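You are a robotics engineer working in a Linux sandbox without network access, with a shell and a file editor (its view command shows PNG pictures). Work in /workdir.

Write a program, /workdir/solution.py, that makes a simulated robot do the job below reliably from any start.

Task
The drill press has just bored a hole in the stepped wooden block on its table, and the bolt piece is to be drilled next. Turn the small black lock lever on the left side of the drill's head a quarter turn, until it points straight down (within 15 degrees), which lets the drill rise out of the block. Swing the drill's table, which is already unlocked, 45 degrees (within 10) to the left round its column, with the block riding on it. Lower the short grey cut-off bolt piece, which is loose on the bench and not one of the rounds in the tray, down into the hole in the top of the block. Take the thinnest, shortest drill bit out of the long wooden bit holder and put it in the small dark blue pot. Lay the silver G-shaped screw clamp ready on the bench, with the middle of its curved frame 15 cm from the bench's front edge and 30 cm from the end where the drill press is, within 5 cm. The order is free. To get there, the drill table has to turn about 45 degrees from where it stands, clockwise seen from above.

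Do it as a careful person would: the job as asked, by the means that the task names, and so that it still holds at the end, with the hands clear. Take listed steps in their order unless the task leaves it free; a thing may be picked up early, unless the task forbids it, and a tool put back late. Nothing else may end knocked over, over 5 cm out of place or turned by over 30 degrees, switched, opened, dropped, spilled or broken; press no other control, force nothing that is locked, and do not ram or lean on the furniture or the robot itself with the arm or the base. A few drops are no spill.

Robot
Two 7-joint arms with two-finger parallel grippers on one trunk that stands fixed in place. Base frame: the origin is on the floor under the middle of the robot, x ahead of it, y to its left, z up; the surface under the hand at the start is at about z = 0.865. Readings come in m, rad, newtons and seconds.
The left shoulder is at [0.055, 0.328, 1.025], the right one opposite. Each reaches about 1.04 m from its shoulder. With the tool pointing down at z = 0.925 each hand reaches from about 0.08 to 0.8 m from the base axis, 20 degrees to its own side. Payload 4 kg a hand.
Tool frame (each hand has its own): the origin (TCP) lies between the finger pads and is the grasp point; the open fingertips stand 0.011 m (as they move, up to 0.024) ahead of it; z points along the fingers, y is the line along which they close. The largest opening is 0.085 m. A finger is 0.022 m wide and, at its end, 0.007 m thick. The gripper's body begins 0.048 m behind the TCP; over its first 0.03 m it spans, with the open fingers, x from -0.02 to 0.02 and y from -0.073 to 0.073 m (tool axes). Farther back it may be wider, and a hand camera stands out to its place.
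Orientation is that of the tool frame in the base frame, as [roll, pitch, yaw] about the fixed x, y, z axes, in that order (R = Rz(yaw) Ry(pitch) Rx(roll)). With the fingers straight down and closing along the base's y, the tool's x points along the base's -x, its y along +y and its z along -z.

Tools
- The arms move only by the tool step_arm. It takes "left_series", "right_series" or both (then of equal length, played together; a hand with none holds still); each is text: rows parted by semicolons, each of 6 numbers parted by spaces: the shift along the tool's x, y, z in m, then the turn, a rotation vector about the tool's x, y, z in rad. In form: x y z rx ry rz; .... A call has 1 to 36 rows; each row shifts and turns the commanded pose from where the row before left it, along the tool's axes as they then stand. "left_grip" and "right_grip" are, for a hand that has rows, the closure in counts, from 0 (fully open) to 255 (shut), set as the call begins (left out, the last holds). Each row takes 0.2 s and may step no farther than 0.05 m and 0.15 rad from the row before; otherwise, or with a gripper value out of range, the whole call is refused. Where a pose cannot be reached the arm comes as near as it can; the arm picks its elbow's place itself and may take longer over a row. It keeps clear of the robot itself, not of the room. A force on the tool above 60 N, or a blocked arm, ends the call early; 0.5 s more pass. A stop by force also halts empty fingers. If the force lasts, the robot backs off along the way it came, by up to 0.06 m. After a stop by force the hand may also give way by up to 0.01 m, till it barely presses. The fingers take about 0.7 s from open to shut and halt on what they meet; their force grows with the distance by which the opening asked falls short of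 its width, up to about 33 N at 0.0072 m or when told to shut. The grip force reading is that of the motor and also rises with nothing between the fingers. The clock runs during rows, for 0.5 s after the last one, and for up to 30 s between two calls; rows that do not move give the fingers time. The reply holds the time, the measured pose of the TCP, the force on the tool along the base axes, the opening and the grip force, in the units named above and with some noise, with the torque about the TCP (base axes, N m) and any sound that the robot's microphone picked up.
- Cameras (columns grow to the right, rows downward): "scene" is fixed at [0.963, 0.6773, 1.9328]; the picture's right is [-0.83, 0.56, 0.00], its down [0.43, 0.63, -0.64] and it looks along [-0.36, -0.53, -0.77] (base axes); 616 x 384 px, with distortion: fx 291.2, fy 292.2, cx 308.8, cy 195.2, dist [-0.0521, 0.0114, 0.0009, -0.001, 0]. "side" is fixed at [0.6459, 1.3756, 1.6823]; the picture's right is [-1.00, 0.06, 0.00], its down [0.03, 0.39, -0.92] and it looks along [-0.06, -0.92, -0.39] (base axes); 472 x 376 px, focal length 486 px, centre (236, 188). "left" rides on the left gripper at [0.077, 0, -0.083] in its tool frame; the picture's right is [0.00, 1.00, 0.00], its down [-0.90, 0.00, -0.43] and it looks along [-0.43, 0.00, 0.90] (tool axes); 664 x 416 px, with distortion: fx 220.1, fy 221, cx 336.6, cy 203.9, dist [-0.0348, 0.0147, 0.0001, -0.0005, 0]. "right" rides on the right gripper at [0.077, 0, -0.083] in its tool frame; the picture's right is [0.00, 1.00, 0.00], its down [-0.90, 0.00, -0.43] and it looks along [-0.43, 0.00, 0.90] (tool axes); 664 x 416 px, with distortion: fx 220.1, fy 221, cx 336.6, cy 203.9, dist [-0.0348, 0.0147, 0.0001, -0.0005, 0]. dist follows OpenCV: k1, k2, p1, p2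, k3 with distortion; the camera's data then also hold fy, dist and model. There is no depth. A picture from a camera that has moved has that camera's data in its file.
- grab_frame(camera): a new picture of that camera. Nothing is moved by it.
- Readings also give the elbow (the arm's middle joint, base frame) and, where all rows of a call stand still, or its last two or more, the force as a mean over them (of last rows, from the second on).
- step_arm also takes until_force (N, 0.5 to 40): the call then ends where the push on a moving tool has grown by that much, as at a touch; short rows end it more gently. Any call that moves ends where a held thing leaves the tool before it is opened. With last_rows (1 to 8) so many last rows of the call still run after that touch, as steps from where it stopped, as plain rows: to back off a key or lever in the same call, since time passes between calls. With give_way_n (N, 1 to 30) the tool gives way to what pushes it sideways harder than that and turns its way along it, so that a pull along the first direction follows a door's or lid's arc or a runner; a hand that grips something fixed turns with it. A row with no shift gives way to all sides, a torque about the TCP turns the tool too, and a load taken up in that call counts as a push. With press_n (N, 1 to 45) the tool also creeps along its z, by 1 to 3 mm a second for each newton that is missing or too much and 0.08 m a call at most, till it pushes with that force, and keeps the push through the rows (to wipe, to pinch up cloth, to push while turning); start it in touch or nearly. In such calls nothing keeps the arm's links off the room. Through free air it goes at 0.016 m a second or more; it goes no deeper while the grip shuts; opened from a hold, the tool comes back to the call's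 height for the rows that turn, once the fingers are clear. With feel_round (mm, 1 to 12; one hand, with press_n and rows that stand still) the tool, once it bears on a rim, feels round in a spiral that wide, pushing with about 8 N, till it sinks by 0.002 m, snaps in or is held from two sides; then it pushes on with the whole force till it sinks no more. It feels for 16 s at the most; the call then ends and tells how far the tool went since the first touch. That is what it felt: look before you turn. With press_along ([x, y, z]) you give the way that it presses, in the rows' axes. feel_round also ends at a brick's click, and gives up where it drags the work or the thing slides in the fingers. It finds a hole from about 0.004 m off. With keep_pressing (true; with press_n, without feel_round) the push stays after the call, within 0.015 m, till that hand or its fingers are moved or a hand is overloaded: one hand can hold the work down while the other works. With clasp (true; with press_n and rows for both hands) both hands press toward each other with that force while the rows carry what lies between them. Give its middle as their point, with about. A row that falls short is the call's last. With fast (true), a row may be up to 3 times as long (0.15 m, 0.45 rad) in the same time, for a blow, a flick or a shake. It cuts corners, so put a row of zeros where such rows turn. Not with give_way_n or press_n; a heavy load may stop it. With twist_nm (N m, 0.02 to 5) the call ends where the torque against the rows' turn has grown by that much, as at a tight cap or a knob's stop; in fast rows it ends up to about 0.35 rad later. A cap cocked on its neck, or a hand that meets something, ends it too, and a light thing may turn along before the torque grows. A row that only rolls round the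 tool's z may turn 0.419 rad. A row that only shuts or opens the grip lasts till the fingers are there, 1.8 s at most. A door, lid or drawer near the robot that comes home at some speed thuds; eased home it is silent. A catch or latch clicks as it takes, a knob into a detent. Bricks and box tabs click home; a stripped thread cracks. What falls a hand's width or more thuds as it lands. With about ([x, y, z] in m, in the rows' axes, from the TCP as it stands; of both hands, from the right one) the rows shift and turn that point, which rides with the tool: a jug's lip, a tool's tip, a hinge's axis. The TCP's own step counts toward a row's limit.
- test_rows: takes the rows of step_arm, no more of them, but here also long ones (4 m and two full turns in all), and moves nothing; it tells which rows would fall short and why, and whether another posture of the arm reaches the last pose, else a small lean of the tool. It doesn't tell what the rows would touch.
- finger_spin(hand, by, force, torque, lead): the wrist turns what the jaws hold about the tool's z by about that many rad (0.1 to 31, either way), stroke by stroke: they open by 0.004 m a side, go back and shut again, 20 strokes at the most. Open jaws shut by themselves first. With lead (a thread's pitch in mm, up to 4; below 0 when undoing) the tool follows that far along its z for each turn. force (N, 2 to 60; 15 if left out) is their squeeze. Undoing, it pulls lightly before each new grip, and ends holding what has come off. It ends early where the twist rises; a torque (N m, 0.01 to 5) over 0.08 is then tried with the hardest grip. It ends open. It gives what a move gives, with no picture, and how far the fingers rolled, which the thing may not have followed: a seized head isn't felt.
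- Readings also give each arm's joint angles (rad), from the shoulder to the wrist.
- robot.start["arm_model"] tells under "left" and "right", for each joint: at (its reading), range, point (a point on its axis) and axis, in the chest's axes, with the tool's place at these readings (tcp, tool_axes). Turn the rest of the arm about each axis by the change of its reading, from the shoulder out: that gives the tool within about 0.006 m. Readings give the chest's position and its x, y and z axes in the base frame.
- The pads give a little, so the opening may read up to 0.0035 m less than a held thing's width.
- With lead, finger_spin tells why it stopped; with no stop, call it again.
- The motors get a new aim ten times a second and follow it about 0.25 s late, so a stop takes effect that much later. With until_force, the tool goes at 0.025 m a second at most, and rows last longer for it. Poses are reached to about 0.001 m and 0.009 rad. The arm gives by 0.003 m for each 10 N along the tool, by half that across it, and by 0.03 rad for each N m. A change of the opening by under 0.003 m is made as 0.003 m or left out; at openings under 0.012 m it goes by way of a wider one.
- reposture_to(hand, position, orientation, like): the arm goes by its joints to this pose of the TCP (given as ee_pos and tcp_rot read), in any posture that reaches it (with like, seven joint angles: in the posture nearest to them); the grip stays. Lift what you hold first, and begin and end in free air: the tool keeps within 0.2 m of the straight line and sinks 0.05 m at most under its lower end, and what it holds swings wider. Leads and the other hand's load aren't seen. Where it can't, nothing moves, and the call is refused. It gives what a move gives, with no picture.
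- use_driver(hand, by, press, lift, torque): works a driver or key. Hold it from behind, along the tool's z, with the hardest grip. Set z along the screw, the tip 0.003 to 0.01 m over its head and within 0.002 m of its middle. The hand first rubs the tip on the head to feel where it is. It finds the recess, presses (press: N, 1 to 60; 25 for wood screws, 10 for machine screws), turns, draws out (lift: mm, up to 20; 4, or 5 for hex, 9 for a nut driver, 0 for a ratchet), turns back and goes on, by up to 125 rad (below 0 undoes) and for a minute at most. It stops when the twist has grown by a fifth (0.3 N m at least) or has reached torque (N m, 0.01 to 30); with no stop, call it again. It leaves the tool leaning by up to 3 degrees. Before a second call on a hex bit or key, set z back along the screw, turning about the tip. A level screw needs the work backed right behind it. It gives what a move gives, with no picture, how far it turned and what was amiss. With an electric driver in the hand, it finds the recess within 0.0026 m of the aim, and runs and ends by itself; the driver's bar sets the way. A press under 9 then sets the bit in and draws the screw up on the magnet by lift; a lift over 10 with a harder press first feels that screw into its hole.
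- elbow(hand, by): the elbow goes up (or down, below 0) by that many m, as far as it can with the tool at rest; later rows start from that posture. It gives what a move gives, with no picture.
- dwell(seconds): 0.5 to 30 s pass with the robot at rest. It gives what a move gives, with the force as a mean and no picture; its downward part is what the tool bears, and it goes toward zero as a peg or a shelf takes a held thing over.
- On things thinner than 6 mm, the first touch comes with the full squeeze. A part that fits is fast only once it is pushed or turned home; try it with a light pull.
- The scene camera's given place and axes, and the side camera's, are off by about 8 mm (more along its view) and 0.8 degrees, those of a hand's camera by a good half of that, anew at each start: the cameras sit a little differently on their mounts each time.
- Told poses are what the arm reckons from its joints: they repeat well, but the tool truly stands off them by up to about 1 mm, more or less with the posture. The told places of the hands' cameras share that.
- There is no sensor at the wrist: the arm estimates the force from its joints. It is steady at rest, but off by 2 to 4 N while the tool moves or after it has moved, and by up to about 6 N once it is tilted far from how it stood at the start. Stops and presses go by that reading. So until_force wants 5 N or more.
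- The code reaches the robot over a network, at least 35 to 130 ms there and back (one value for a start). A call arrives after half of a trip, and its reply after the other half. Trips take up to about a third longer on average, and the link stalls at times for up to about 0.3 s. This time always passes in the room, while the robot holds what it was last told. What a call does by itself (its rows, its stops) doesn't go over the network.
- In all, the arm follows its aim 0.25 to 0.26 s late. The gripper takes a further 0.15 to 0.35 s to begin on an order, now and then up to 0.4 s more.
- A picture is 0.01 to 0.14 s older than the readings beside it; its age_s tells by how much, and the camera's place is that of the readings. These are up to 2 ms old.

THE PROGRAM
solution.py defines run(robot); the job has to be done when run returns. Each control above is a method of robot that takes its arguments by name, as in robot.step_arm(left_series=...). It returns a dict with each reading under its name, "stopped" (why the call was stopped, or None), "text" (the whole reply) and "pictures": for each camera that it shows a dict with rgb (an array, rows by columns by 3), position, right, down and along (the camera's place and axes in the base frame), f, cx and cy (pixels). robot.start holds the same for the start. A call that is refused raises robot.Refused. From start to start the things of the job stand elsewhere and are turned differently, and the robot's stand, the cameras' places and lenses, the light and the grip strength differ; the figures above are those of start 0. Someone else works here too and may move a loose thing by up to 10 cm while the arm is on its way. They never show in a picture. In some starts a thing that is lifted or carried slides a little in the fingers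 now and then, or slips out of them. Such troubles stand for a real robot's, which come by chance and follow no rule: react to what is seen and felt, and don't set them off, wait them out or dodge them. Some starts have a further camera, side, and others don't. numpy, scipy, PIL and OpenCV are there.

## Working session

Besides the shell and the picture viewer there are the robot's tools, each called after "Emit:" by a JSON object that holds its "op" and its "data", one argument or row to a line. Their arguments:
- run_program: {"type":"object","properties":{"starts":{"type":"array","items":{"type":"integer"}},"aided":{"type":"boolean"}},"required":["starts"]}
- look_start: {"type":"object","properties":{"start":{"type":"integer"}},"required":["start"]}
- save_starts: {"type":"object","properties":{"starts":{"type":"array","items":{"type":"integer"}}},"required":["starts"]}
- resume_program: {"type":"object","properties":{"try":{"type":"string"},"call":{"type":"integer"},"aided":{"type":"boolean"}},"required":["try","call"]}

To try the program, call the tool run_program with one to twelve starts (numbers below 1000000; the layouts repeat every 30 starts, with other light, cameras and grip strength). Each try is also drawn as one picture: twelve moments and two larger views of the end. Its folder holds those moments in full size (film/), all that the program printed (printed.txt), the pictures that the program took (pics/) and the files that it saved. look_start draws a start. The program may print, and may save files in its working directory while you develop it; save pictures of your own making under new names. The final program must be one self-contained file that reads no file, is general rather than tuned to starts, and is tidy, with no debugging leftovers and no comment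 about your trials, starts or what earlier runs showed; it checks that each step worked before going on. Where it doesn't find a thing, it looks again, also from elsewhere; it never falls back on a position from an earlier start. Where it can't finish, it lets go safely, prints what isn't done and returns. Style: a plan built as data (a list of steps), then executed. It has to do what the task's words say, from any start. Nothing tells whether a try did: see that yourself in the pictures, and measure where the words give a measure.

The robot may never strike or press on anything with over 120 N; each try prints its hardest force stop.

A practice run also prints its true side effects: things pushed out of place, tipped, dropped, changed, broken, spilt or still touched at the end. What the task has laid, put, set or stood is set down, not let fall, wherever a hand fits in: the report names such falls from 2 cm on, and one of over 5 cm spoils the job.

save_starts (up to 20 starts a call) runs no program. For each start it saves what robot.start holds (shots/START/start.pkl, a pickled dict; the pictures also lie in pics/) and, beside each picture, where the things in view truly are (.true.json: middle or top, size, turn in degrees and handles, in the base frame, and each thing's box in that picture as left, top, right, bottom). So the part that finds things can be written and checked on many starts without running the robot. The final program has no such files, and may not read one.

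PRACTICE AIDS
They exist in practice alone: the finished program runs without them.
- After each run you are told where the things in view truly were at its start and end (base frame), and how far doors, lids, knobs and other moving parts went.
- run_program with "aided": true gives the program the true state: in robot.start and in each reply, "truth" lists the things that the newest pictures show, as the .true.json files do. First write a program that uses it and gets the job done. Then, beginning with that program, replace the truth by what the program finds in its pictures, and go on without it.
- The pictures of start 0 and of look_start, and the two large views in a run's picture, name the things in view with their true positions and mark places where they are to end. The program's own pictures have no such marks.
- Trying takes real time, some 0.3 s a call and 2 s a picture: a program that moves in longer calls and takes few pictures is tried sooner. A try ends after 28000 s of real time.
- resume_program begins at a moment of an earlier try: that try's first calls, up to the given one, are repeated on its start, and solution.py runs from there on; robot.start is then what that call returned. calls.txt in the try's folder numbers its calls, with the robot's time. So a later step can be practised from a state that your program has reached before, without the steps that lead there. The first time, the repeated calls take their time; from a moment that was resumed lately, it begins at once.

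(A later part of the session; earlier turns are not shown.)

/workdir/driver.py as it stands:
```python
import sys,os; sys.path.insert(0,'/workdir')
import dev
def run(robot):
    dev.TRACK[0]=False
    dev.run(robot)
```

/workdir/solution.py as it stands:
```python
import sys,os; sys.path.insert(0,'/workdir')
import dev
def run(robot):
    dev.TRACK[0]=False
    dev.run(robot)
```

```bash
cd /workdir && cat p7_job.py p8_plan.py
```

```text
# ---------------------------------------------------------------- the job

TABLE_TURN = 45.0
CLAMP_GOAL = (0.15, 0.30, 0.0)
CLAMP_MIDDLE = np.array([0.012, 0.0, 0.0])
APPROACH, LIFT = 0.07, 0.045
POTTING = Limits(0.017, ("pot", "bench", "clutter"))
SLACK = 0.022  # how much wider than a thing the fingers open to take it
LEVER_WIDTH = 0.0145

# The bolt fits its hole more closely than the arm can aim. So it is dipped in leaning, swept from side to side, and
# stood up while it draws the light block along by the hole's far wall. Each row tells where the lowest edge of its
# foot is from the hole's mouth (toward the lean, aside and up, in mm), and the lean in degrees. The first row lies
# on the block's top, where the height is felt.
HOOKING = ((12, 0, 0, 18), (11, 0, 2.5, 18), (1.5, 0, 2, 18), (1.5, 0, -2, 18), (2.5, 2, -2, 18), (4, -2, -2, 18),
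           (5, 1, -2, 18), (6.5, 0, -2, 18), (10, 0, -2, 8), (12, 0, -2.3, 0), (12.5, 0, -3.5, -2), (12.5, 0, -9.5, 0))


def grasp_poses(hold, frame):
    return [hold.pose(frame.to_base(foot), frame.yaw + azimuth, tilt) for foot, azimuth, tilt, _ in hold.grasps]


def setting(frames, hold):
    """The ways to set a held thing down at one of these frames, the first by preference, and their limits."""
    ways = [Way([raised(pose, LIFT), pose], 0.3 * k, frame) for k, frame in enumerate(frames) for pose in grasp_poses(hold, frame)]
    return ways, Limits(hold.width, (hold.name, "bench", "clutter", "holder"), hold)


class Job(Scene):
    """The steps of the job, and what tells that each of them is done."""

    def __init__(self, robot):
        super().__init__(robot)
        self.reachable_bolt = None

    # ------------------------------------------------------------ taking and setting down

    def taking(self, hold, margin=0.004, onward=()):
        """The ways to take a thing from where it is, and their limits."""
        frame = self.at[hold.name]
        ways = [Way([backed(pose, APPROACH), pose, raised(pose, LIFT)], hold.cost + hold.grasps[k][3], k)
                for k, pose in enumerate(grasp_poses(hold, frame))]
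        under = [name for name, solid in self.ledges() if solid.distance(frame.origin) < 0.002]
        return ways, Limits(hold.width + SLACK, (hold.name, "bench", "clutter", *under), margin=margin, onward=onward)

    def best_hold(self, name, later, margin=0.004):
        """The arm and the hold that suit best both the taking of a thing and its later move, or None."""
        return self.cell.cheapest({hold: [self.taking(hold, margin), later(hold)] for hold in HOLDS[name][self.at[name].fallen]})

    def pick(self, name, later):
        """Take a loose thing in a posture that suits its later move, and lift it; give the arm that holds it."""
        self.know(name)
        arm, hold = self.best_hold(name, later) or (None, None)
        if not arm:
            self.unsure.add(name)
            raise NoWay(f"neither arm finds a clear way to the {name}")
        self.cell.use(arm).grip(hold.width + SLACK)
        onward = [pose for _, way, _ in arm.rank(*later(hold))[:1] for pose in (arm.detours(way.poses[0])[3], *way.poses)]
        way = arm.reach(*self.taking(hold, onward=onward))
        if not self.is_still_there(name, arm):
            raise Trouble(f"the {name} is no longer where it was seen")
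        if name not in self.before:
            self.note_taking(name)
        there = arm.feel(grasp_poses(hold, self.at[name])[way.note], 9) < 0.004 and self.is_still_there(name, arm)
        seen_foot = (self.at[name].to_base(hold.grasps[way.note][0]) - arm.place) @ arm.axes
        self.unsure.add(name)
        if not (there and 0.6 * hold.width < arm.grip(0) + 0.001 < 1.2 * hold.width + 0.002):
            arm.grip(hold.width + SLACK)
            arm.glide(way.poses[0], pace=0.015, contact=True)
            raise Trouble(f"the {name} did not come between the fingers")
        del self.cell.room[name]
        self.note_taking(name)
        arm.hold = replace(hold, foot=hold.foot + np.clip(seen_foot - hold.foot, -0.003, 0.003) * [1, 0, 1])
        arm.shift(LIFT * UP, pace=0.006)
        return arm

    def let_go(self, arm, *way_out):
        """Open the fingers, and take them off the thing through these poses, or else upward."""
        hold, arm.hold = arm.hold, None
        arm.grip(hold.width + 0.014)
        arm.glide(*way_out or [raised((arm.place, arm.axes), LIFT)], pace=0.015, contact=True)

    def set_down(self, arm, frames):
        """Set what an arm holds down at one of these frames."""
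        name = arm.hold.name
        way = arm.reach(*setting(frames, arm.hold))
        if arm.feel(raised(way.poses[1], 0.006), 9) < 0.003:
            arm.feel(raised(way.poses[1], -0.001), 9, 0.001)
        self.note(name, way.note)
        self.let_go(arm)

    def spots_for(self, name):
        """Bare places for a thing, in easy reach before the drill."""
        drill = self.at["drill"]
        near = drill.origin + (0.6 if name == "bit" else 0.33) * heading(drill.yaw + (125 if name == "bit" else 150))
        spots = [replace(self.at[name], origin=spot) for spot in self.bare_spots(near)[:4]]
        if not spots:
            raise Trouble(f"there is no bare spot for the {name}")
        return spots

    def bring_nearer(self, name):
        spots = self.spots_for(name)
        self.set_down(self.pick(name, partial(setting, spots)), spots)

    def recover(self):
        """After trouble: set down what a hand still holds, and note where a thing has slipped out."""
        for arm in self.cell.arms.values():
            name = arm.hold and arm.hold.name
            with suppress(Trouble):
                if name and not arm.has_slipped:
                    self.set_down(arm, [self.at[name]] if name == "clamp" else self.spots_for(name))
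            with suppress(Trouble):
                if arm.hold and not arm.has_slipped:
                    arm.feel(raised((arm.place, arm.axes), BENCH_HEIGHT - arm.foot[2]), 9)
            if arm.hold:
                self.note(name, Frame(self.ground_under(arm.foot), self.at[name].yaw, fallen=name != "clamp"))
                self.let_go(arm)

    def clear_hands(self):
        for arm in self.cell.arms.values():
            self.cell.park(arm)

    def hands_are_clear(self):
        return len(self.cell.parked) == len(HANDS)

    # ------------------------------------------------------------ the lock lever

    def lever_pose(self, angle, fingers, side):
        """The pose, with the fingers along this line, that holds the lever's handle at this angle below level."""
        along = self.at["head"].moved(yaw=180, lean=90 + angle)
        closing = side * unit(np.cross(along.axes[:, 2], fingers))
        return backed((along.to_base((0, 0, 0.046)), np.stack([np.cross(closing, fingers), closing, fingers], 1)), 0.012)

    def turning(self):
        """The ways to take the lever by its handle and turn it down, and their limits."""
        ways = []
        for slant, pitch, side in product((0, 12, 24, 36), (0, 12, -12), (1, -1)):
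            grasp = aim(self.at["head"].yaw - 90 + slant, pitch)[:, 2], side
            poses = [self.lever_pose(angle, *grasp) for angle in np.linspace(self.lever_angle, 95, 5)]
            ways.append(Way([backed(poses[0], 0.06), *poses, backed(poses[-1], 0.05)], (slant + abs(pitch)) / 25, grasp))
        return ways, Limits(LEVER_WIDTH + SLACK, ("lever",))

    def turn_lever(self):
        head = self.know("head")
        if self.lever_is_down():
            return
        arm = self.cell.choose(self.turning())
        arm.grip(LEVER_WIDTH + SLACK)
        way = arm.reach(*self.turning())
        self.unsure.add("head")
        lag = np.zeros(3)
        held = arm.feel(way.poses[1], 12) < 0.004 and abs(arm.grip(0) - LEVER_WIDTH) < 0.005
        for _ in range(4 * held):
            x, _, z = head.to_local(arm.place + 0.012 * arm.axes[:, 2])
            self.lever_angle = np.degrees(np.arctan2(-z, -x))
            if self.lever_angle > 85:
                break
            poses = [self.lever_pose(angle, *way.note) for angle in np.linspace(self.lever_angle, 95, 8)[1:]]
            lag = lag + poses[-1][0] - arm.place if arm.glide(*poses, pace=0.012, contact=True) else np.zeros(3)
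        arm.shift(-lag)
        arm.grip(LEVER_WIDTH + SLACK)
        self.note_head(head.moved(COLUMN_FROM_LEVER))
        arm.shift(-0.06 * arm.axes[:, 2])
        self.know("head")

    def lever_is_down(self):
        return "head" not in self.unsure and self.lever_angle >= 82 and self.drill_is_up

    # ------------------------------------------------------------ the table

    def pushing(self, goal):
        """The ways to push the table's edge round to this angle with shut fingers, and their limits."""
        start, drill = self.table_angle(), self.at["drill"]
        side, ways = (-1 if goal > start else 1), []
        for slant, follow, pitch in product((15, 0, 30, -15), (0.8, 0.4), (35, 50)):
            poses = []
            for angle in np.linspace(start + 5 * side, goal, 8):
                axes = aim(drill.yaw - start - side * slant - follow * (angle - start), pitch)
                poses.append(backed((drill.moved(yaw=-angle).to_base((-0.198, 0.094 * side, 0.116)), axes), 0.016))
            ways.append(Way([backed(poses[0], APPROACH), *poses], abs(slant - 15) / 30 + (0.8 - follow), side))
        return ways, Limits(0, ("table",))

    def push_table(self, goal):
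        self.know("table")
        if abs(self.table_angle() - goal) < 4:
            return
        arm = self.cell.choose(self.pushing(goal))
        arm.grip(0)
        way = arm.reach(*self.pushing(goal))
        self.unsure.add("table")
        if arm.feel(way.poses[1], 12) < 0.004:
            arm.glide(*way.poses[2:], pace=0.005, until_force=40, contact=True)
            nearest = np.argmin([norm(place - arm.place) for place, _ in way.poses[1:]])
            self.note_table(np.linspace(self.table_angle(), goal, len(way.poses) - 1)[nearest])
            arm.shift(0.012 * way.note * self.at["table"].axes[:, 1])
        arm.shift(-APPROACH * arm.axes[:, 2])
        self.know("table")

    def swing_table(self):
        self.push_table(TABLE_TURN)

    def table_is_swung(self):
        return "table" in self.at.keys() - self.unsure and abs(self.table_angle() - TABLE_TURN) < 5

    # ------------------------------------------------------------ the bolt piece

    def hooking(self, hold, azimuth):
        """The poses of HOOKING for a hand with this hold and azimuth."""
        lean = Frame(self.at["block"].origin, azimuth + 180 * (hold.pitch > 30))
        side = np.round(heading(lean.yaw) @ heading(azimuth))
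        by_edge = replace(hold, foot=hold.foot + side * BOLT_RADIUS * heading(0) @ aim(0, hold.pitch))
        return [by_edge.pose(lean.to_base(np.array(edge) / 1000), azimuth, side * tilt) for *edge, tilt in HOOKING]

    def inserting(self, hold):
        """The ways to lower the held bolt into the block's hole from where the hand sees that, and their limits."""
        ways = []
        for azimuth in range(0, 360, 15) if hold.foot_is_free else ():
            view = self.at["block"].origin + 0.052 * UP - 0.038 * heading(azimuth), aim(azimuth, 50)
            touch, *_, deepest = self.hooking(hold, azimuth)
            ways.append(Way([view, touch, deepest], note=azimuth))
        return ways, Limits(0.025, ("block",), hold)

    def free_bolt(self):
        """See to it that the bolt can be taken to the hole with the table swung; if need be, put it elsewhere."""
        try:
            self.know("bolt")
        except Trouble:
            self.push_table(TABLE_TURN * (self.table_angle() < TABLE_TURN / 2))
            raise
        with self.table_imagined_at(TABLE_TURN):
            if self.bolt_is_in() or self.best_hold("bolt", self.inserting, 0.008):
                self.reachable_bolt = self.at["bolt"]
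                return
        if not self.best_hold("bolt", partial(setting, self.spots_for("bolt"))):
            self.push_table(TABLE_TURN * (self.table_angle() < TABLE_TURN / 2))
        self.bring_nearer("bolt")

    def bolt_is_free(self):
        return self.bolt_is_in() or "bolt" in self.at.keys() - self.unsure and self.at["bolt"] is self.reachable_bolt

    def hook_bolt(self, arm):
        """Try to lower the held bolt into the hole; True if its foot has sunk in."""
        azimuth = arm.reach(*self.inserting(arm.hold)).note
        self.see_hole(arm.look())
        touch, *poses = self.hooking(arm.hold, azimuth)
        arm.glide(raised(touch, 0.006), pace=0.01)
        if arm.glide(raised(touch, -0.014), pace=0.002, contact=True, until_force=6) or arm.place[2] > touch[0][2] + 0.005:
            raise Trouble("the bolt does not meet the block where it should")
        poses = [raised(pose, arm.place[2] - touch[0][2]) for pose in poses]
        arm.glide(*poses, pace=0.001, contact=True, until_force=12)
        self.note("block", replace(self.at["block"], origin=at_height(arm.foot, self.at["block"].origin[2])))
        return arm.place[2] - poses[-1][0][2] < 0.004

    def insert_bolt(self):
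        arm, block = self.pick("bolt", self.inserting), self.at["block"]
        for _ in range(3):
            if self.hook_bolt(arm):
                arm.shift(at_height(block.origin - arm.foot, 0.001), pace=0.002, until_force=12)
                self.note("block", replace(block, origin=at_height(arm.foot, block.origin[2])))
                self.note("bolt", self.at["block"].moved((0, 0, -0.024)))
                self.let_go(arm)
                return self.know("bolt")
            arm.shift(0.015 * UP, pace=0.005)
        raise Trouble("the bolt does not go into the hole")

    def bolt_is_in(self):
        return "bolt" in self.inside

    # ------------------------------------------------------------ the drill bit

    def release_way(self, arm, hold, azimuth):
        """The way, with about this azimuth, that brings the held bit deepest into the pot and leaves the hand room."""
        pot, balls = self.at["pot"].origin, hand_balls(POTTING.opening)
        fingers = corners((-0.011, 0.011), (-0.016, 0.016), (0.024, -0.02))
        solids = self.solids("holder", "wall", "clutter", "clamp")

        def judge(changes):
            """Costs of turning the hand and of shifting the bit's foot from the pot's middle, and the hand's poses."""
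            axes = turn(changes[:, :3]) @ aim(azimuth, hold.pitch)
            foot, shank = changes[:, 3:] + POT_HEIGHT / 2 * UP, axes @ (UP @ aim(0, hold.pitch))
            place, depth = pot + foot - axes @ hold.foot, np.maximum(POT_HEIGHT - foot[:, 2:], 0)
            aside = np.maximum(norm(foot[:, :2]), norm((foot + depth * shank / shank[:, 2:])[:, :2]))
            centres, tips = (place[:, None] + local @ np.swapaxes(axes, 1, 2) for local in (balls[:, :3], fingers))
            gap = np.min([solid.distance(centres) - balls[:, 3] for solid in solids], (0, 2))
            slack = arm.chain.slack(place + (depth + 0.005) * UP, axes)
            height = foot[:, 2] - POT_FLOOR
            faults = np.c_[0.0055 - gap, aside - 0.017, 0.004 - slack, 0.007 - height, (0.82 - shank[:, 2]) / 10,
                           pot[2] + POT_HEIGHT + 0.003 - tips[..., 2].min(1)]
            own = np.interp(height, (0, 0.012, 0.034, 0.1), (0, 0.5, 7, 100)) + 40 * aside + norm(changes[:, :3])
            room = 60 * np.maximum(0.025 - gap, 0) + 40 * np.maximum(0.025 - slack, 0)
            return own + 5000 * np.maximum(faults, 0).sum(1), room, place, axes, depth

        best = climb(lambda changes: -sum(judge(changes)[:2]), (0.2, 0.2, 0.1, 0.008, 0.008, 0.015), 22, 200)[0]
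        cost, _, place, axes, depth = (part[0] for part in judge(best[None]))
        above = place + (depth + 0.005) * UP, axes
        return Way([backed(raised(above, 0.025), 0.02), above, (place, axes)], cost)

    def potting(self, hold):
        """The ways to lower the held bit into the pot, and their limits."""
        arm = min(self.cell.arms.values(), key=lambda arm: norm(arm.shoulder - self.at["bit"].origin))
        azimuth = bearing(self.at["pot"].origin - arm.shoulder)
        ways = [self.release_way(arm, hold, azimuth + aside) for aside in (-45, -22, 0, 22, 45) if hold.foot_is_free]
        return ways, replace(POTTING, hold=hold)

    def move_bit(self):
        self.know("pot")
        fallen = self.know("bit").fallen
        if self.bit_is_in():
            return
        if fallen and not self.best_hold("bit", self.potting):
            self.bring_nearer("bit")
        arm, doubted = self.pick("bit", self.potting), None
        for _ in range(4):
            pot = self.know("pot")
            before, above, inside = arm.reach(*self.potting(arm.hold)).poses
            arm.glide(above, pace=0.015)
            seen_twice = doubted and norm(pot.origin - doubted.origin) < 0.005
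            if arm.feel(inside, 6) < 0.012 and (seen_twice or is_over_pot(arm.look(), pot)):
                self.let_go(arm, above, before)
                self.note("bit", Frame(pot.origin, fallen=True))
                return self.know("bit")
            arm.glide(above, before, pace=0.01, contact=True)
            self.unsure.add("pot")
            doubted = pot
        raise Trouble("the bit does not go into the pot")

    def bit_is_in(self):
        return "bit" in self.inside

    # ------------------------------------------------------------ the clamp

    def clamp_goals(self):
        goal = self.at["bench"].to_base(CLAMP_GOAL)
        return [Frame(goal, self.at["clamp"].yaw + aside).moved(-CLAMP_MIDDLE) for aside in (0, 15, -15, 35, -35, 60, -60)]

    def lay_clamp(self):
        self.know("clamp")
        if not self.clamp_is_laid():
            self.set_down(self.pick("clamp", partial(setting, self.clamp_goals())), self.clamp_goals())
            self.know("clamp")

    def clamp_is_laid(self):
        return "clamp" in self.at.keys() - self.unsure and norm(self.at["clamp"].origin - self.clamp_goals()[0].origin) < 0.02


# ---------------------------------------------------------------- the plan

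@dataclass(eq=False)
class Step:
    """What is to be done, how, what tells that it is done, which steps come first, and how often it may be tried."""
    name: str
    do: object
    is_done: object
    needs: tuple = ()
    tries: int = 4


def plan(job):
    return [
        Step("find the bench", job.find_bench, lambda: "bench" in job.at, tries=2),
        Step("find the things", job.survey, lambda: "bolt" in job.at, ("find the bench",), 2),
        Step("turn the lock lever down", job.turn_lever, job.lever_is_down, ("find the things",)),
        Step("have the bolt within reach", job.free_bolt, job.bolt_is_free, ("turn the lock lever down",), 12),
        Step("swing the table", job.swing_table, job.table_is_swung, ("turn the lock lever down",), 6),
        Step("lower the bolt into the hole", job.insert_bolt, job.bolt_is_in, ("swing the table",), 7),
        Step("put the bit in the pot", job.move_bit, job.bit_is_in, ("find the things",), 10),
        Step("lay the clamp ready", job.lay_clamp, job.clamp_is_laid, ("find the things",), 8),
        Step("get the hands clear", job.clear_hands, job.hands_are_clear, ("find the bench",)),
    ]


def execute(steps, recover):
    """Keep doing the first step that is open and may be tried; give the names of those that stay open."""
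    while True:
        undone = [step.name for step in steps if not step.is_done()]
        step = next((step for step in steps if step.name in undone and step.tries and not set(step.needs) & set(undone)), None)
        if not step:
            return undone
        step.tries -= 1
        try:
            step.do()
        except Exception as trouble:
            print(f"{step.name}: {trouble}")
            with suppress(Exception):
                recover()


def run(robot):
    job = Job(robot)
    undone = execute(plan(job), job.recover)
    print(f"Not done: {'; '.join(undone)}." if undone else "The job is done.")
```

```bash
cd /workdir && cat p3_cam.py p4_fit.py
```

```text
# ---------------------------------------------------------------- pictures

class Mount:
    """How a hand camera truly sits (a shift and a turn in its own axes), and how it shows the bench's wood."""

    def __init__(self):
        self.error = np.zeros(6)
        self.wood = None
        self.shots, self.matches = [], []

    def add(self, shot):
        """Keep a shot, and correct the camera's place by the grain that it shares with earlier ones."""
        if self.wood is None:
            self.wood = wood_tint(shot)
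        if len(self.matches) < 40:
            partners = sorted(self.shots, key=lambda old: norm(old.place - shot.place))
            for old in [old for old in partners if norm(old.place - shot.place) > 0.03][:4]:
                pixels = match_on_bench(old, shot)
                if len(pixels[0]) >= 8:
                    self.matches.append((old, shot, *pixels))
            if self.matches and self.matches[-1][1] is shot:
                self.calibrate()
        self.shots.append(shot)

    def calibrate(self):
        def misfit(values):
            self.error, z = values[:6], BENCH_HEIGHT + values[6]
            gaps = [(a.on_level(u, z) - b.on_level(v, z))[:, :2].ravel() for a, b, u, v in self.matches]
            return np.r_[np.arcsinh(np.concatenate(gaps) / 0.001), values / ([0.003] * 3 + [0.005] * 3 + [0.0002])]

        self.error = least_squares(misfit, np.r_[self.error, 0], x_scale=0.001).x[:6]


def layer(compute, kept=12):
    """An image that is derived from a shot; it is kept only for the few shots that were used last."""
    return property(lru_cache(kept)(compute))


class Shot:
    """A hand camera's picture, with the camera's lens and place."""

    def __init__(self, picture, mount, tool, opening, blockers=()):
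        self.pixels = np.array(picture["rgb"], np.uint8)
        self.mount, self.tool, self.opening, self.blockers = mount, tool, opening, blockers
        self.told_place = np.array(picture["position"], float)
        told = np.stack([picture["right"], picture["down"], picture["along"]], 1)
        self.told_axes = Rotation.from_matrix(told).as_matrix()
        self.focal = np.array([picture["f"], picture.get("fy", picture["f"])], float)
        self.centre = np.array([picture["cx"], picture["cy"]], float)
        self.lens = np.array(picture.get("dist", np.zeros(5)), float)

    rgb = property(lambda self: self.pixels.astype(np.float32))
    place = property(lambda self: self.told_place + self.told_axes @ self.mount.error[:3])
    axes = property(lambda self: self.told_axes @ turn(self.mount.error[3:]))

    def distort(self, flat):
        k1, k2, p1, p2, k3 = self.lens
        x, y = flat[..., 0], flat[..., 1]
        r2 = x * x + y * y
        radial = 1 + r2 * (k1 + r2 * (k2 + r2 * k3))
        return np.stack([x * radial + 2 * p1 * x * y + p2 * (r2 + 2 * x * x),
                         y * radial + 2 * p2 * x * y + p1 * (r2 + 2 * y * y)], -1)

    def project(self, points):
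        """Pixels (column, row) of points; far outside the picture for points behind the camera."""
        local = (np.asarray(points, float) - self.place) @ self.axes
        flat = np.where(local[..., 2:] > 0.005, local[..., :2] / np.maximum(local[..., 2:], 0.005), 3.0)
        return self.distort(np.clip(flat, -3, 3)) * self.focal + self.centre

    def rays(self, pixels):
        target = (np.asarray(pixels, float) - self.centre) / self.focal
        flat = target
        for _ in range(8):
            flat = np.clip(flat + target - self.distort(flat), -3, 3)
        return unit(np.concatenate([flat, np.ones_like(flat[..., :1])], -1)) @ self.axes.T

    def on_level(self, pixels, z):
        """Where the rays through these pixels meet the level z."""
        rays = self.rays(pixels)
        return self.place + rays * ((z - self.place[2]) / np.minimum(rays[..., 2:], -1e-3))

    def from_tool(self, points):
        return self.tool[0] + np.asarray(points, float) @ self.tool[1].T

    @partial(layer, kept=40)
    def free(self):
        """1 where the hand's own parts and the other arm leave the view free, else 0."""
        half, tip = self.opening / 2, fingertip_reach(self.opening)
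        parts = [corners((-0.0115, 0.0115), (half - 0.0005, half + 0.008), (tip + 0.001, tip - 0.04)),
                 corners((-0.01, 0.01), (half + 0.004, half + 0.015), (tip - 0.005, tip - 0.045)),
                 np.vstack([corners((-0.02, 0.02), (half, half + 0.03), (tip - 0.042,)),
                            corners((-0.02, 0.024), (0.004 + 0.3 * half, 0.078), (-0.066,))]),
                 corners((-0.03, 0.04), (0, 0.03), (-0.068, -0.075))]
        mask = np.ones(self.pixels.shape[:2], np.float32)
        for part, side in product(parts, (1, -1)):
            pixels = self.project(self.from_tool(part * [1, side, 1]))
            cv2.fillConvexPoly(mask, cv2.convexHull(np.round(pixels).astype(np.int32)), 0)
        for centre, radius in self.blockers:
            if (centre - self.place) @ self.axes[:, 2] > radius + 0.01:
                pixels = self.project(centre + radius * unit(corners(*[(-2, -1, 1, 2)] * 3)))
                cv2.fillConvexPoly(mask, cv2.convexHull(np.round(pixels).astype(np.int32)), 0)
        return cv2.erode(mask, np.ones((3, 3)), borderValue=0)

    @layer
    def light(self):
        """Logarithm of the brightness."""
        return np.log(self.rgb.mean(2) + 8)

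    @layer
    def tint(self):
        """Logarithms of red to green and of green to blue, less those of the bench's wood."""
        colour = np.log(cv2.GaussianBlur(self.rgb, (0, 0), 0.6) + 4)
        return colour[..., :2] - colour[..., 1:] - self.mount.wood

    @layer
    def grey(self):
        """0 for the colour of the bench's wood, near 1 for things without colour, more for blue."""
        return -self.tint.sum(2) / (0.75 * self.mount.wood.sum())

    steel = layer(lambda self: np.clip((self.grey - 0.2) / 0.5, 0, 1))
    blue = layer(lambda self: np.clip((self.grey - 1.25) / 0.3, 0, 1))
    red = layer(lambda self: np.clip((self.tint[..., 0] - 0.04) / 0.08, 0, 1) * (self.light > 3.3))

    @layer
    def wood(self):
        """How much a pixel looks like the bare bench, from 0 to 1."""
        off = np.hypot(self.tint[..., 0] / 0.16, np.minimum(self.tint[..., 1], 0) / 0.24)
        return np.exp(-off ** 4) * np.clip((self.light - 3.3) / 0.5, 0, 1)

    @layer
    def bright_wood(self):
        """Like wood, but without the bench's shaded sides."""
        usual = np.median(self.light[self.wood > 0.9]) if self.wood.max() > 0.9 else 0.0
        return self.wood * np.clip((self.light - usual + 0.8) / 0.3, 0, 1).astype(np.float32)

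    def darker(self, pixels, step):
        """How much darker a spot or line, narrower than so many pixels, is than its surroundings, from 0 to 1."""
        window = cv2.getStructuringElement(cv2.MORPH_ELLIPSE, (pixels, pixels))
        light = cv2.GaussianBlur(self.light, (0, 0), 0.4 + pixels / 45)
        return np.clip(cv2.morphologyEx(light, cv2.MORPH_BLACKHAT, window) / step, 0, 1)

    dark_spots = layer(lambda self: self.darker(27, 0.9))
    dark_lines = layer(lambda self: self.darker(9, 0.4))

    @partial(layer, kept=40)
    def odd(self):
        """How much a pixel stands out from its surroundings, in brightness or by lack of colour, from 0 to 1."""
        open_view = np.where(self.free[..., None] > 0, self.pixels, cv2.medianBlur(self.pixels, 151))
        change = np.log((self.rgb + 6) / (cv2.medianBlur(open_view, 41) + np.float32(6)))
        return np.clip(1.7 * np.abs(change.mean(2)) + 3 * np.maximum(change[..., 2] - change[..., 0], 0) - 0.4, 0, 1)

    metal = layer(lambda self: self.steel * self.odd)

    @layer
    def edges(self):
        """Products xx, xy, yy of the slopes of brightness and tint."""
        layers = cv2.GaussianBlur(np.dstack([self.light, 0.8 * self.tint * np.clip(self.light - 3, 0, 1)[..., None]]),
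                                  (0, 0), 0.7)
        x, y = (cv2.Scharr(layers, -1, *order, scale=1 / 32) for order in ((1, 0), (0, 1)))
        return np.dstack([(x * x).sum(2), (x * y).sum(2), (y * y).sum(2)])

    def sample(self, image, points):
        """The image's values where these points show, and whether they are in view."""
        pixels = self.project(points).astype(np.float32)
        shape, count = pixels.shape[:-1], pixels.size // 2
        pixels = np.resize(pixels, (count // 1024 + 1, 1024, 2))
        values, seen = (cv2.remap(source, pixels, None, cv2.INTER_LINEAR) for source in (image, self.free))
        return (values.reshape(-1, *image.shape[2:])[:count].reshape(shape + image.shape[2:]),
                (seen.ravel()[:count] > 0.99).reshape(shape))


class Retake(Shot):
    """A shot from where an earlier one was taken. Only what has changed since counts as odd."""

    def __init__(self, shot, earlier):
        vars(self).update(vars(shot), earlier=earlier)

    @layer
    def odd(self):
        new, old = (cv2.GaussianBlur(shot.light, (0, 0), 0.8) for shot in (self, self.earlier))
        warp = cv2.findTransformECC(new, old, np.eye(2, 3, dtype=np.float32), cv2.MOTION_AFFINE,
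                                    (cv2.TERM_CRITERIA_COUNT, 30, 0), self.free.astype(np.uint8), 5)[1]
        old = cv2.warpAffine(old, warp, new.shape[::-1], flags=cv2.INTER_LINEAR | cv2.WARP_INVERSE_MAP)
        old += np.median(new - old)
        change = np.maximum(new - cv2.dilate(old, None), cv2.erode(old, None) - new)
        return np.clip(cv2.morphologyEx(change, cv2.MORPH_CLOSE, np.ones((5, 5))) / 0.12 - 0.3, 0, 1)


def wood_tint(shot):
    """The most common tint among the bright, warm pixels of a picture of the bench."""
    colour = np.log(cv2.GaussianBlur(shot.rgb, (0, 0), 1.5) + 4)
    tint = (colour[..., :2] - colour[..., 1:])[(shot.free > 0) & (colour[..., 0] > 4.2)]
    warm = tint[tint.sum(1) > 0.5]
    if len(warm) < 2000:
        raise Trouble("a hand's camera shows no wooden bench")
    return np.median(warm, 0).astype(np.float32)


def match_on_bench(first, second):
    """Pixel pairs at which two shots show the same spot of the bench's grain."""
    spacing, z = 0.0015, BENCH_HEIGHT
    middle = (first.place + second.place) / 2
    points = lattice(middle - (0.3, 0.5, 0), middle + (0.55, 0.5, 0), spacing, z)
    images, usable = [], np.ones(points.shape[:2], bool)
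    for shot in (first, second):
        light, seen = shot.sample(shot.light, points)
        detail = cv2.GaussianBlur(light, (0, 0), 1.3) - cv2.GaussianBlur(light, (0, 0), 7)
        images.append(np.clip(128 + 900 * detail, 0, 255).astype(np.uint8))
        steep = (shot.place[2] - z) / norm(points - shot.place) > 0.5
        usable &= cv2.blur((seen & steep & (shot.sample(shot.wood, points)[0] > 0.3)).astype(np.float32), (45, 45)) > 0.96
    spots = cv2.goodFeaturesToTrack(images[0], 150, 0.01, 14, mask=usable.astype(np.uint8), blockSize=15)
    if spots is None:
        return np.zeros((0, 2)), np.zeros((0, 2))
    moved = cv2.calcOpticalFlowPyrLK(*images, spots, None, winSize=(29, 29), maxLevel=2)[0]
    spots, moved = spots[:, 0], moved[:, 0]
    alike = np.array([cv2.matchTemplate(cv2.getRectSubPix(images[0], (29, 29), a), cv2.getRectSubPix(images[1], (29, 29), b),
                                        cv2.TM_CCOEFF_NORMED)[0, 0] for a, b in zip(spots, moved)]) > 0.7
    return tuple(shot.project(points[0, 0] + spacing * np.c_[at[alike, ::-1], np.zeros(alike.sum())])
                 for shot, at in ((first, spots), (second, moved)))


# ---------------------------------------------------------------- finding shapes in pictures
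#
# A pattern tells how a thing looks. It is a list of (layer, weight, points): the points, given in the
# thing's frame, show where that layer of a Shot is 1 if the weight is positive, and 0 if it is negative.

def evidence(shots, name, points):
    """From 1 where all the shots show this layer at these points to -1 where none does; near shots count more."""
    total, weights = 0.0, 0.0
    for shot in shots:
        values, seen = shot.sample(getattr(shot, name), points)
        weight = seen * np.minimum(0.16 / ((points - shot.place) ** 2).sum(-1), 2)
        total, weights = total + weight * (2 * values - 1), weights + weight
    return total / np.maximum(weights, 0.5)


def search(shots, pattern, middle, reach, spacing, yaws=(0.0,), count=1):
    """The best places for a pattern within reach (in x and y) of the middle, as pairs of score and frame."""
    half = int(max(norm(points[:, :2]).max() for _, _, points in pattern) / spacing) + 2
    margin = np.array(reach) + half * spacing
    ground = lattice(middle[:2] - margin, middle[:2] + margin, spacing, middle[2])
    whole = sum(abs(weight) for _, weight, _ in pattern)
    levels = {}
    for name, weight, points in pattern:
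        for z in set(points[:, 2]):
            levels.setdefault((name, z), []).append((weight / whole / len(points), points[points[:, 2] == z]))
    images = {(name, z): evidence(shots, name, ground + z * UP).astype(np.float32) for name, z in levels}
    ground, best, best_yaw = ground[half:-half, half:-half], -np.inf, 0.0
    for yaw in yaws:
        score = 0.0
        for level, parts in levels.items():
            kernel = np.zeros((2 * half + 1, 2 * half + 1), np.float32)
            for weight, points in parts:
                cells = np.round(points @ about_up(yaw).T / spacing).astype(int) + half
                np.add.at(kernel, (cells[:, 0], cells[:, 1]), weight)
            score = score + cv2.filter2D(images[level], -1, kernel)[half:-half, half:-half]
        best, best_yaw = np.maximum(score, best), np.where(score > best, yaw, best_yaw)
    peaks = np.argwhere(best == ndimage.maximum_filter(best, int(0.03 / spacing)))
    peaks = map(tuple, peaks[np.argsort(-best[tuple(peaks.T)])[:count]])
    return [(float(best[at]), Frame(ground[at].copy(), float(best_yaw[at]))) for at in peaks]


def visible_edges(shot, solids, screens=()):
    """Points on the solids' edges that nothing hides from this shot, and the normals of those edges in it."""
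    points, directions = (np.vstack(part) for part in zip(*(solid.outline(shot.place) for solid in solids)))
    sight = points[:, None] + unit(shot.place - points)[:, None] * np.geomspace(0.003, 0.3, 24)[:, None]
    hidden = norm(sight - points[:, None]) < norm(shot.place - points)[:, None]
    hidden &= np.min([solid.distance(sight) for solid in (*solids, *screens)], 0) < -0.001
    shown = ~hidden.any(1) & shot.sample(shot.light, points)[1]
    along = shot.project(points[shown] + 1e-4 * directions[shown]) - shot.project(points[shown])
    return points[shown], unit(along[:, ::-1] * [1, -1] + 1e-9)


def edge_strength(shot, points, normals):
    """How clearly an edge with these normals runs through each of the points, from 0 to 1."""
    products = shot.sample(shot.edges, points)[0]
    x, y = normals.T
    slope = np.sqrt(np.maximum((products * np.c_[x * x - y * y, 4 * x * y, y * y - x * x]).sum(-1), 0))
    return slope / (slope + 0.08)


def climb(score, spread, rounds=10, count=120):
    """The change, of about this spread in each part, that scores best, and its score."""
    random, best, spread = np.random.default_rng(0), np.zeros(len(spread)), np.array(spread, float)
    for done in range(rounds):
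        trials = best + spread * random.normal(size=(count * (1 if done else 4), len(spread)))
        trials[0] = best
        values = score(trials)
        elite = trials[np.argsort(-values)[:8]]
        best, spread = elite[0], 0.3 * spread + 0.6 * np.sqrt(((elite - elite[0]) ** 2).mean(0))
    return best, float(values.max())


def fit(shots, frame, spread, solids=(), pattern=(), screens=()):
    """Shift and turn a frame till the edges of the solids on it, and its pattern, match the shots.

    The spread tells how far off x, y, z and yaw may be. Gives the score, 1 at most, and the new frame.
    """
    views = [(shot, *visible_edges(shot, solids, screens)) for shot in shots] if solids else []
    whole = sum(abs(weight) for _, weight, _ in pattern) + bool(solids)

    def score(changes):
        turns = np.swapaxes(turn(np.radians(changes[:, 3:]) * UP), 1, 2)

        def carry(points):
            return (points - frame.origin) @ turns + frame.origin + changes[:, None, :3]

        total = np.zeros(len(changes))
        for shot, points, normals in views:
            total += edge_strength(shot, carry(points), normals).sum(1) / max(sum(len(view[1]) for view in views), 10)
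        for name, weight, points in pattern:
            total += weight * evidence(shots, name, carry(frame.to_base(points))).mean(1)
        return total / whole

    change, value = climb(score, spread)
    return value, replace(frame, origin=frame.origin + change[:3], yaw=frame.yaw + change[3])


def sharpness(shots, solids, screens=()):
    """How well the edges of solids show in the shots, from 0 to 1."""
    strengths = [edge_strength(shot, *visible_edges(shot, solids, screens)) for shot in shots]
    return float(np.concatenate(strengths).sum() / max(sum(map(len, strengths)), 10))


def silhouette(shots, solid):
    """How well a rod stands out in the shots while nothing close round it does, 1 at most."""
    radius, half = solid.rounding, (solid.high[2] - solid.low[2]) / 2
    middle, axis = solid.middle, solid.frame.axes[:, 2]
    total, weights = 0.0, 1e-6
    for shot in shots:
        sight, distance = unit(middle - shot.place), norm(middle - shot.place)
        side = unit(np.cross(axis, sight) + 1e-9)
        plane = np.array([np.cross(sight, side), side, sight])
        reach = half * abs(axis @ plane[0]) + radius * abs(axis @ sight)
        x, y = np.array([reach, radius]) + 0.001 + 2.5 * distance / shot.focal[0]
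        body = corners(np.linspace(-0.8, 0.8, 9) * reach, (-0.4 * radius, 0.4 * radius), (0,))
        inside, body_seen = shot.sample(shot.odd, middle + body @ plane)
        around, seen = shot.sample(shot.odd, middle + border(x, y, 0, 0.001) @ plane)
        weight = body_seen.all() * seen.mean() / distance ** 2
        total, weights = total + weight * (inside.mean() - 2 * (seen * around ** 2).mean()), weights + weight
    return total / weights


def presence(shots, solid):
    """How much anything stands out in the shots along the axis of a rod, or close beside it, from 0 to 1."""
    shots = sorted(shots, key=lambda shot: norm(shot.place - solid.middle))[:20]
    lines = corners((0,), (-0.002, 0, 0.002), np.linspace(solid.low[2], solid.high[2], 12))
    return float(evidence(shots, "odd", solid.frame.to_base(lines)).reshape(3, -1).mean(1).max() + 1) / 2


def likeness(shot, pattern, frame):
    """How well those parts of a pattern match that are in view, from -1 to 1."""
    total, in_view = 0.0, 0.0
    for name, weight, points in pattern:
        values, seen = shot.sample(getattr(shot, name), frame.to_base(points))
        total, in_view = total + weight * ((2 * values - 1) * seen).mean(), in_view + abs(weight) * seen.mean()
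    return total / max(in_view, 0.25 * sum(abs(weight) for _, weight, _ in pattern))


@dataclass
class Kind:
    """How to know a thing: its pattern, its solids in a frame, their least scores, and the steps of a search."""
    pattern: list
    solids: object
    least: tuple
    spacing: float
    yaws: tuple = (0.0,)
    fallen: bool = False

    spread = property(lambda self: (self.spacing, self.spacing, 0, max(np.diff(self.yaws), default=0) / 2))

    def refine(self, shots, frame):
        """Correct a frame that is nearly right; gives the scores of pattern and edges too."""
        score, frame = fit(shots, frame, self.spread, pattern=self.pattern) if self.pattern else (1.0, frame)
        edges, frame = fit(shots, frame, self.spread, self.solids(frame)) if self.solids else (1.0, frame)
        return (score, edges), frame

    def candidates(self, shots, middle, reach, count=3, yaw=0.0):
        """The likeliest frames within reach of the middle, each with how far it passes the least scores."""
        found = []
        for _, frame in search(shots, self.pattern, middle, np.broadcast_to(reach, 2), self.spacing,
                               yaw + np.array(self.yaws), count):
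            scores, frame = self.refine(shots, replace(frame, fallen=self.fallen))
            surplus = [score - least for score, least in zip(scores, self.least)]
            found.append((min(surplus) + 0.1 * sum(surplus) * bool(self.solids), frame))
        return sorted(found, key=lambda pair: -pair[0])

    def recheck(self, shot, frame):
        """The corrected frame, if a close shot that may show only a part of the thing still shows it there."""
        (_, edges, *_), frame = self.refine([shot], frame)
        score = likeness(shot, self.pattern, frame) if self.pattern else sharpness([shot], self.solids(frame)[:1])
        return frame if score > self.least[0] - 0.15 and (not self.solids or edges > self.least[1] - 0.1) else None


class SmallRod(Kind):
    """A kind whose silhouette is scored too, and whose pattern keeps the fit off its shadow's edges."""

    def refine(self, shots, frame):
        score, frame = fit(shots, frame, self.spread, pattern=self.pattern)
        frame = fit(shots, frame, self.spread, self.solids(frame), self.pattern)[1]
        return (score, sharpness(shots, self.solids(frame)), silhouette(shots, *self.solids(frame))), frame
```

```bash
cd /workdir && cat > drops.json <<'E'
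[{"bolt":[["table",-0.18,0.04,0.16]],"only":["find","turn","have","swing","lower"]},
 {"bolt":[["table",-0.18,-0.05,0.15]],"only":["find","turn","have","swing","lower"]},
 {"bolt":[["table",-0.19,0.0,0.14]],"only":["find","turn","have","swing","lower"]},
 {"bolt":[["table",-0.13,0.06,0.15]],"only":["find","turn","have","swing","lower"]}]
E
cp driver.py solution.py; cat p5_things.py | sed -n 1,188p
```

```text
# ---------------------------------------------------------------- the things on the bench

# The bench's frame stands at its front corner by the drill, with x toward the wall and y along its front edge.
BENCH_SIZE = (0.9, 1.44)
BENCH = Kind([("bright_wood", 2, rectangle((0.003, 0.003), (0.015, 0.6), 0, 0.006)),
              ("bright_wood", -2, rectangle((-0.015, 0.003), (-0.003, 0.6), 0, 0.006)),
              ("bright_wood", 2, rectangle((0.003, 0.003), (0.3, 0.015), 0, 0.006)),
              ("bright_wood", -2, rectangle((0.003, -0.015), (0.3, -0.003), 0, 0.006))],
             None, (0.6,), 0.005, range(-20, 21, 2))


def bench_room(frame):
    """The bench, the layers over it that small things and larger tools take up, and the wall with its lamp."""
    depth, length = BENCH_SIZE
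    layers = {"bench": 0.0, "clutter": 0.035, "tools": 0.075}
    room = {name: [Solid(frame, (0, 0, -1), (depth, length, height))] for name, height in layers.items()}
    room["wall"] = [Solid(frame, (depth, -2, -1), (2, 3, 2)), Solid(frame, (depth - 0.14, 0.85, 0), (2, 3, 2)),
                    Solid(frame, (0.1, -2, 0.76), (2, 3, 2))]
    return room


def drill_foot(frame):
    """The base plate and the column, in a frame at the column's foot that is turned like the bench's."""
    return [Solid(frame, (-0.235, -0.087, 0), (0.056, 0.087, 0.031), 0.02), rod(frame, 0.023, 0, 0.4)]


def drill_table(frame):
    """The table, in a frame at the column's foot that turns with it."""
    return [Solid(frame, (-0.216, -0.082, 0.111), (-0.047, 0.082, 0.122))]


def drill_head(frame):
    """The head, its belt cover, spring cap and lever hub, and the column, in a frame at the lock lever's pivot."""
    return [Solid(frame, (-0.046, -0.105, -0.007), (0.184, -0.021, 0.085), 0.008),
            Solid(frame, (-0.045, -0.126, 0.091), (0.334, 0.0, 0.146), 0.038),
            rod(frame.moved((0.049, 0, 0.028), 90, 90), 0.023, -0.019, -0.005),
            rod(frame.moved(yaw=90, lean=90), 0.0075, -0.018, 0.009),
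            rod(frame.moved(COLUMN_FROM_LEVER), 0.023, 0.2, 0.385)]


def drill_fittings(frame):
    """The buttons, cover knob, feed handles, motor, chuck and drill, and the air above, in the head's frame."""
    return [Solid(frame, (-0.062, -0.105, -0.007), (0, -0.028, 0.09)), Solid(frame, (0.095, 0, 0.11), (0.125, 0.03, 0.145)),
            Solid(frame, (-0.085, -0.195, -0.13), (0.18, -0.105, 0.19)), rod(frame.moved((0.272, -0.063, 0)), 0.06, -0.08, 0.09),
            rod(frame.moved(QUILL_FROM_LEVER), 0.022, -0.15, 0), rod(frame.moved(QUILL_FROM_LEVER), 0.005, -0.22, 0),
            Solid(frame, (-0.045, -0.195, 0.146), (0.334, 0, 0.6))]


def lock_lever(frame, angle):
    """The lever, in the head's frame, when it is turned down from level by this angle."""
    along = frame.moved(yaw=180, lean=90 + angle)
    return [rod(along, 0.007, 0.028, 0.06), rod(along, 0.0035, 0.006, 0.028)]


def block(frame):
    """The stepped block, in a frame at the mouth of its hole."""
    return [Solid(frame, (-0.025, -0.079, -0.046), (0.025, 0.092, -0.024)),
            Solid(frame, (-0.025, -0.029, -0.024), (0.025, 0.032, 0))]


COLUMN_FROM_LEVER = np.array([0.142, -0.063, -0.405])
QUILL_FROM_LEVER = np.array([0.012, -0.063, 0])
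BLOCK_TOP = 0.168
HOLE = [("dark_spots", 1, np.vstack([circle(0.0015, 0, 6), circle(0.0037, 0)])), ("dark_spots", -1, circle(0.0066, 0, 24))]
DRILL = Kind([("steel", 1.5, rectangle((-0.225, -0.06), (0.045, 0.07), 0.015, 0.01)),
              ("steel", 2.5, stroke([(-0.227, -0.06), (-0.227, 0.074), (0.04, 0.078)], 0.015)),
              ("steel", -3, stroke([(-0.252, -0.07), (-0.252, 0.102), (0.04, 0.102)], 0.015)),
              ("steel", -1, stroke([(-0.265, -0.07), (-0.265, 0.115), (0.04, 0.115)], 0.015))],
             lambda frame: drill_foot(frame) + drill_table(frame), (0.6, 0.25), 0.006, range(-30, 31, 3))

# The holder's frame stands under its thinnest bit. Its row of bits runs along -y: slot, width and length.
BITS = ((0, 0.003, 0.061), (1, 0.004, 0.075), (2, 0.005, 0.086), (3, 0.006, 0.093), (4, 0.007, 0.109),
        (5, 0.008, 0.117), (7, 0.010, 0.133), (8, 0.011, 0.142))
BIT_FOOT, BIT_SPACING = 0.008, 0.034


def holder(frame):
    return [Solid(frame, (-0.027, -0.297, 0), (0.027, 0.025, 0.031))] + [
        rod(frame.moved((0, -BIT_SPACING * slot, BIT_FOOT)), width / 2, 0.023, length) for slot, width, length in BITS[1:]]


HOLDER = Kind([("red", 3, rectangle((-0.025, -0.29), (0.025, 0.02), 0.015, 0.005)),
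               ("red", -2, stroke([(0.045, 0.04), (0.045, -0.312), (-0.045, -0.312), (-0.045, 0.04), (0.045, 0.04)], 0.015)),
               ("red", -0.5, rectangle((-0.02, 0.033), (0.02, 0.05), 0.015)),
               ("red", -0.5, rectangle((-0.02, -0.322), (0.02, -0.305), 0.015))],
              lambda frame: holder(frame)[:1], (0.4, 0.2), 0.006, range(-90, 90, 5))
BIT_RADIUS, BIT_LENGTH = BITS[0][1] / 2, BITS[0][2]
BIT = Kind([], lambda frame: [rod(frame, BIT_RADIUS, 0.027, BIT_LENGTH), *holder(frame.moved((0, 0, -BIT_FOOT)))],
           (0.29, 0.25), 0.0015)

POT_RADIUS, POT_HEIGHT, POT_FLOOR = 0.026, 0.05, 0.007
POT = Kind([("steel", 3, np.vstack([circle(0.008, 0.05, 6), circle(0.019, 0.05)])), ("blue", -1.5, circle(0.015, 0.05)),
            ("steel", -3, circle(0.04, 0.035, 24)), ("blue", -1.5, circle(0.045, 0.025)), ("blue", 2, circle(0.024, 0.005))],
           lambda frame: [rod(frame, POT_RADIUS, 0, POT_HEIGHT)], (0.3, 0.48), 0.004)

BOLT_RADIUS, BOLT_LENGTH = 0.00475, 0.027
BOLT = SmallRod([("metal", 3, circle(0.002, BOLT_LENGTH, 6)), ("metal", -2, circle(0.010, BOLT_LENGTH)),
                 ("metal", -1, circle(0.018, BOLT_LENGTH)), ("metal", -1, circle(0.012, 0))],
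                lambda frame: [rod(frame, BOLT_RADIUS, 0, BOLT_LENGTH)], (0.75, 0.38, 0.5), 0.002)

# The clamp's frame stands in the middle of its G, with x toward the spine and the screw's handle toward -y.
CLAMP_BOW = [(-0.04, -0.067), (-0.02, -0.069), (0.015, -0.072), (0.034, -0.06), (0.039, -0.03),
             (0.039, 0.03), (0.034, 0.06), (0.015, 0.072), (-0.02, 0.069), (-0.04, 0.065)]
CLAMP_SCREW = [(-0.037, -0.01), (-0.037, -0.15)]
CLAMP = Kind([("steel", 1.5, stroke(CLAMP_BOW, 0.016)), ("steel", 1, stroke(CLAMP_SCREW, 0.016)),
              ("steel", 1, stroke([(0.029, -0.055), (0.029, 0.055), (0.046, 0.04), (0.046, -0.04)], 0.016)),
              ("steel", -1.5, stroke([(-0.02, -0.051), (0.018, -0.051), (0.018, 0.051), (-0.04, 0.051)], 0.016)),
              ("steel", -1.5, stroke([(-0.02, -0.088), (0.025, -0.088), (0.058, -0.05), (0.058, 0.05), (0.025, 0.088),
                                      (-0.04, 0.086)], 0.016)),
              ("steel", -0.5, stroke([(-0.05, -0.09), (-0.05, -0.135), (-0.024, -0.135), (-0.024, -0.09)], 0.016))],
             None, (0.6,), 0.004, range(-180, 180, 5))


def clamp(frame):
    return [Solid(frame, (-0.048, -0.08, 0), (0.05, 0.08, 0.025), 0.015), Solid(frame, (-0.045, -0.16, 0), (-0.03, 0, 0.02)),
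            Solid(frame, (-0.078, -0.156, 0), (0.003, -0.144, 0.02))]


def fallen_rod(radius, length, least, spacing, step):
    """The kind of a rod that lies flat. Its frame stands under its middle, with x along it."""
    half = length / 2
    pattern = [("odd", 1, rectangle((0.002 - half, -0.4 * radius), (half - 0.002, 0.4 * radius), radius, 0.002)),
               ("odd", -1, border(half + 0.005, radius + 0.005, radius, 0.002)),
               *(("odd", -0.3, rectangle((end * (half + 0.004), -radius / 2), (end * (half + 0.007), radius / 2), radius))
                 for end in (1, -1))]
    return SmallRod(pattern, lambda frame: [rod(frame.moved((0, 0, radius), lean=90), radius, -half, half)],
                    least, spacing, range(0, 180, step), True)


KINDS = {  # as a thing is at first, and as it is once it has fallen over
    "holder": [HOLDER], "clamp": [CLAMP], "pot": [POT],
    "bolt": [BOLT, fallen_rod(BOLT_RADIUS, BOLT_LENGTH, (0.8, 0.38, 0.7), 0.002, 12)],
    "bit": [BIT, fallen_rod(BIT_RADIUS, BIT_LENGTH, (0.75, 0.35, 0.65), 0.0012, 4)]}
SHAPES = {"drill": lambda frame: drill_foot(frame) + [rod(frame, 0.04, 0, 0.16)],
          "table": lambda frame: drill_table(frame) + [Solid(frame, (-0.14, -0.03, 0.085), (0.09, 0.03, 0.12))],
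          "head": lambda frame: drill_head(frame) + drill_fittings(frame),
          "bit": lambda frame: [rod(frame, BIT_RADIUS, 0, BIT_LENGTH)],
          "block": block, "holder": holder, "clamp": clamp, "pot": POT.solids, "bolt": BOLT.solids}


def rod_balls(radius, length, foot, pitch):
    return np.array([[*(foot + along * UP @ aim(0, pitch)), radius] for along in np.arange(radius, length, 0.008)])


def upright_hold(name, radius, length, pad, height, pitch, cost):
    """The hold on an upright rod whose axis passes through this point of the pads at this height over its foot."""
    foot = np.array(pad) - height * UP @ aim(0, pitch)
    grasps = [(np.zeros(3), azimuth, 0, 0) for azimuth in range(0, 360, 12)]
    return Hold(name, 2 * radius, foot, pitch, rod_balls(radius, length, foot, pitch), grasps, cost)


def fallen_hold(name, radius, length, pinch, pitch, cost):
    """The hold on a lying rod that the fingertips' lower corners pinch this far from its foot.

    With a pitch from 90 on, lowering the wrist by a quarter turn stands the rod up. The fingers may
    also come down askew; they turn the rod as they shut.
    """
    axes, side = aim(0, pitch), 1 if pitch >= 90 else -1
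    foot = np.array([0.011 * side, 0, fingertip_reach(2 * radius)]) + (radius * UP - side * pinch * heading(0)) @ axes
    grasps = [((length / 2 - pinch) * heading(end) + pinch * heading(end + skew) + radius * UP,
               end + skew + 90 + 90 * side, 90 * side, abs(skew) / 15) for end in (0, 180) for skew in (0, 20, -20, 40, -40)]
    return Hold(name, 2 * radius, foot, pitch - 90 * side, rod_balls(radius, length, foot, pitch - 90 * side), grasps, cost, side > 0)


def clamp_hold(point, width, azimuth, pitch, cost):
    """The hold across the clamp's frame at this point, with the hand leaning along it."""
    axes = aim(azimuth, pitch)
    place = np.array([*point, 0.004 + 0.011 * np.cos(np.radians(pitch))]) - 0.023 * axes[:, 2]
    outline = np.vstack([stroke(CLAMP_BOW, 0.015, 0.025), stroke(CLAMP_SCREW, 0.015, 0.025)])
    balls = np.c_[(outline - place) @ axes, np.full(len(outline), 0.012)]
    return Hold("clamp", width, -place @ axes, pitch, balls, [(np.zeros(3), azimuth, 0, 0)], cost + (90 - pitch) / 40)


HOLDS = {  # as in KINDS
    "bolt": [[upright_hold("bolt", BOLT_RADIUS, BOLT_LENGTH, (-0.0082, 0, 0.0221), 0.0118, *choice)
              for choice in ((50, 0), (40, 0.8), (62, 0.8), (76, 1.6))],
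             [fallen_hold("bolt", BOLT_RADIUS, BOLT_LENGTH, *choice)
              for choice in ((0.031, 90, 0), (0.03, 97, 0.5), (0.017, 75, 0.5), (0.015, 60, 0.5), (0.0135, 46, 1))]],
    "bit": [[upright_hold("bit", BIT_RADIUS, BIT_LENGTH, (-0.006, 0, 0.019), 0.052, *choice)
             for choice in ((42, 0), (30, 0.5), (20, 1))],
            [fallen_hold("bit", BIT_RADIUS, BIT_LENGTH, *choice)
             for choice in ((0.064, 90, 0), (0.057, 97, 1), (0.054, 112, 6), (0.032, 75, 0), (0.031, 60, 0.5), (0.03, 46, 1))]],
    "clamp": [[clamp_hold(point, width, along + flip, pitch, cost)
               for point, width, along, cost in (((0.037, -0.02), 0.025, 90, 0), ((0.037, 0.005), 0.025, 90, 1),
                                                 ((0.037, 0.025), 0.025, 90, 2), ((-0.002, -0.071), 0.019, 0, 4))
               for pitch in (90, 75, 60) for flip in (0, 180)]]}
```

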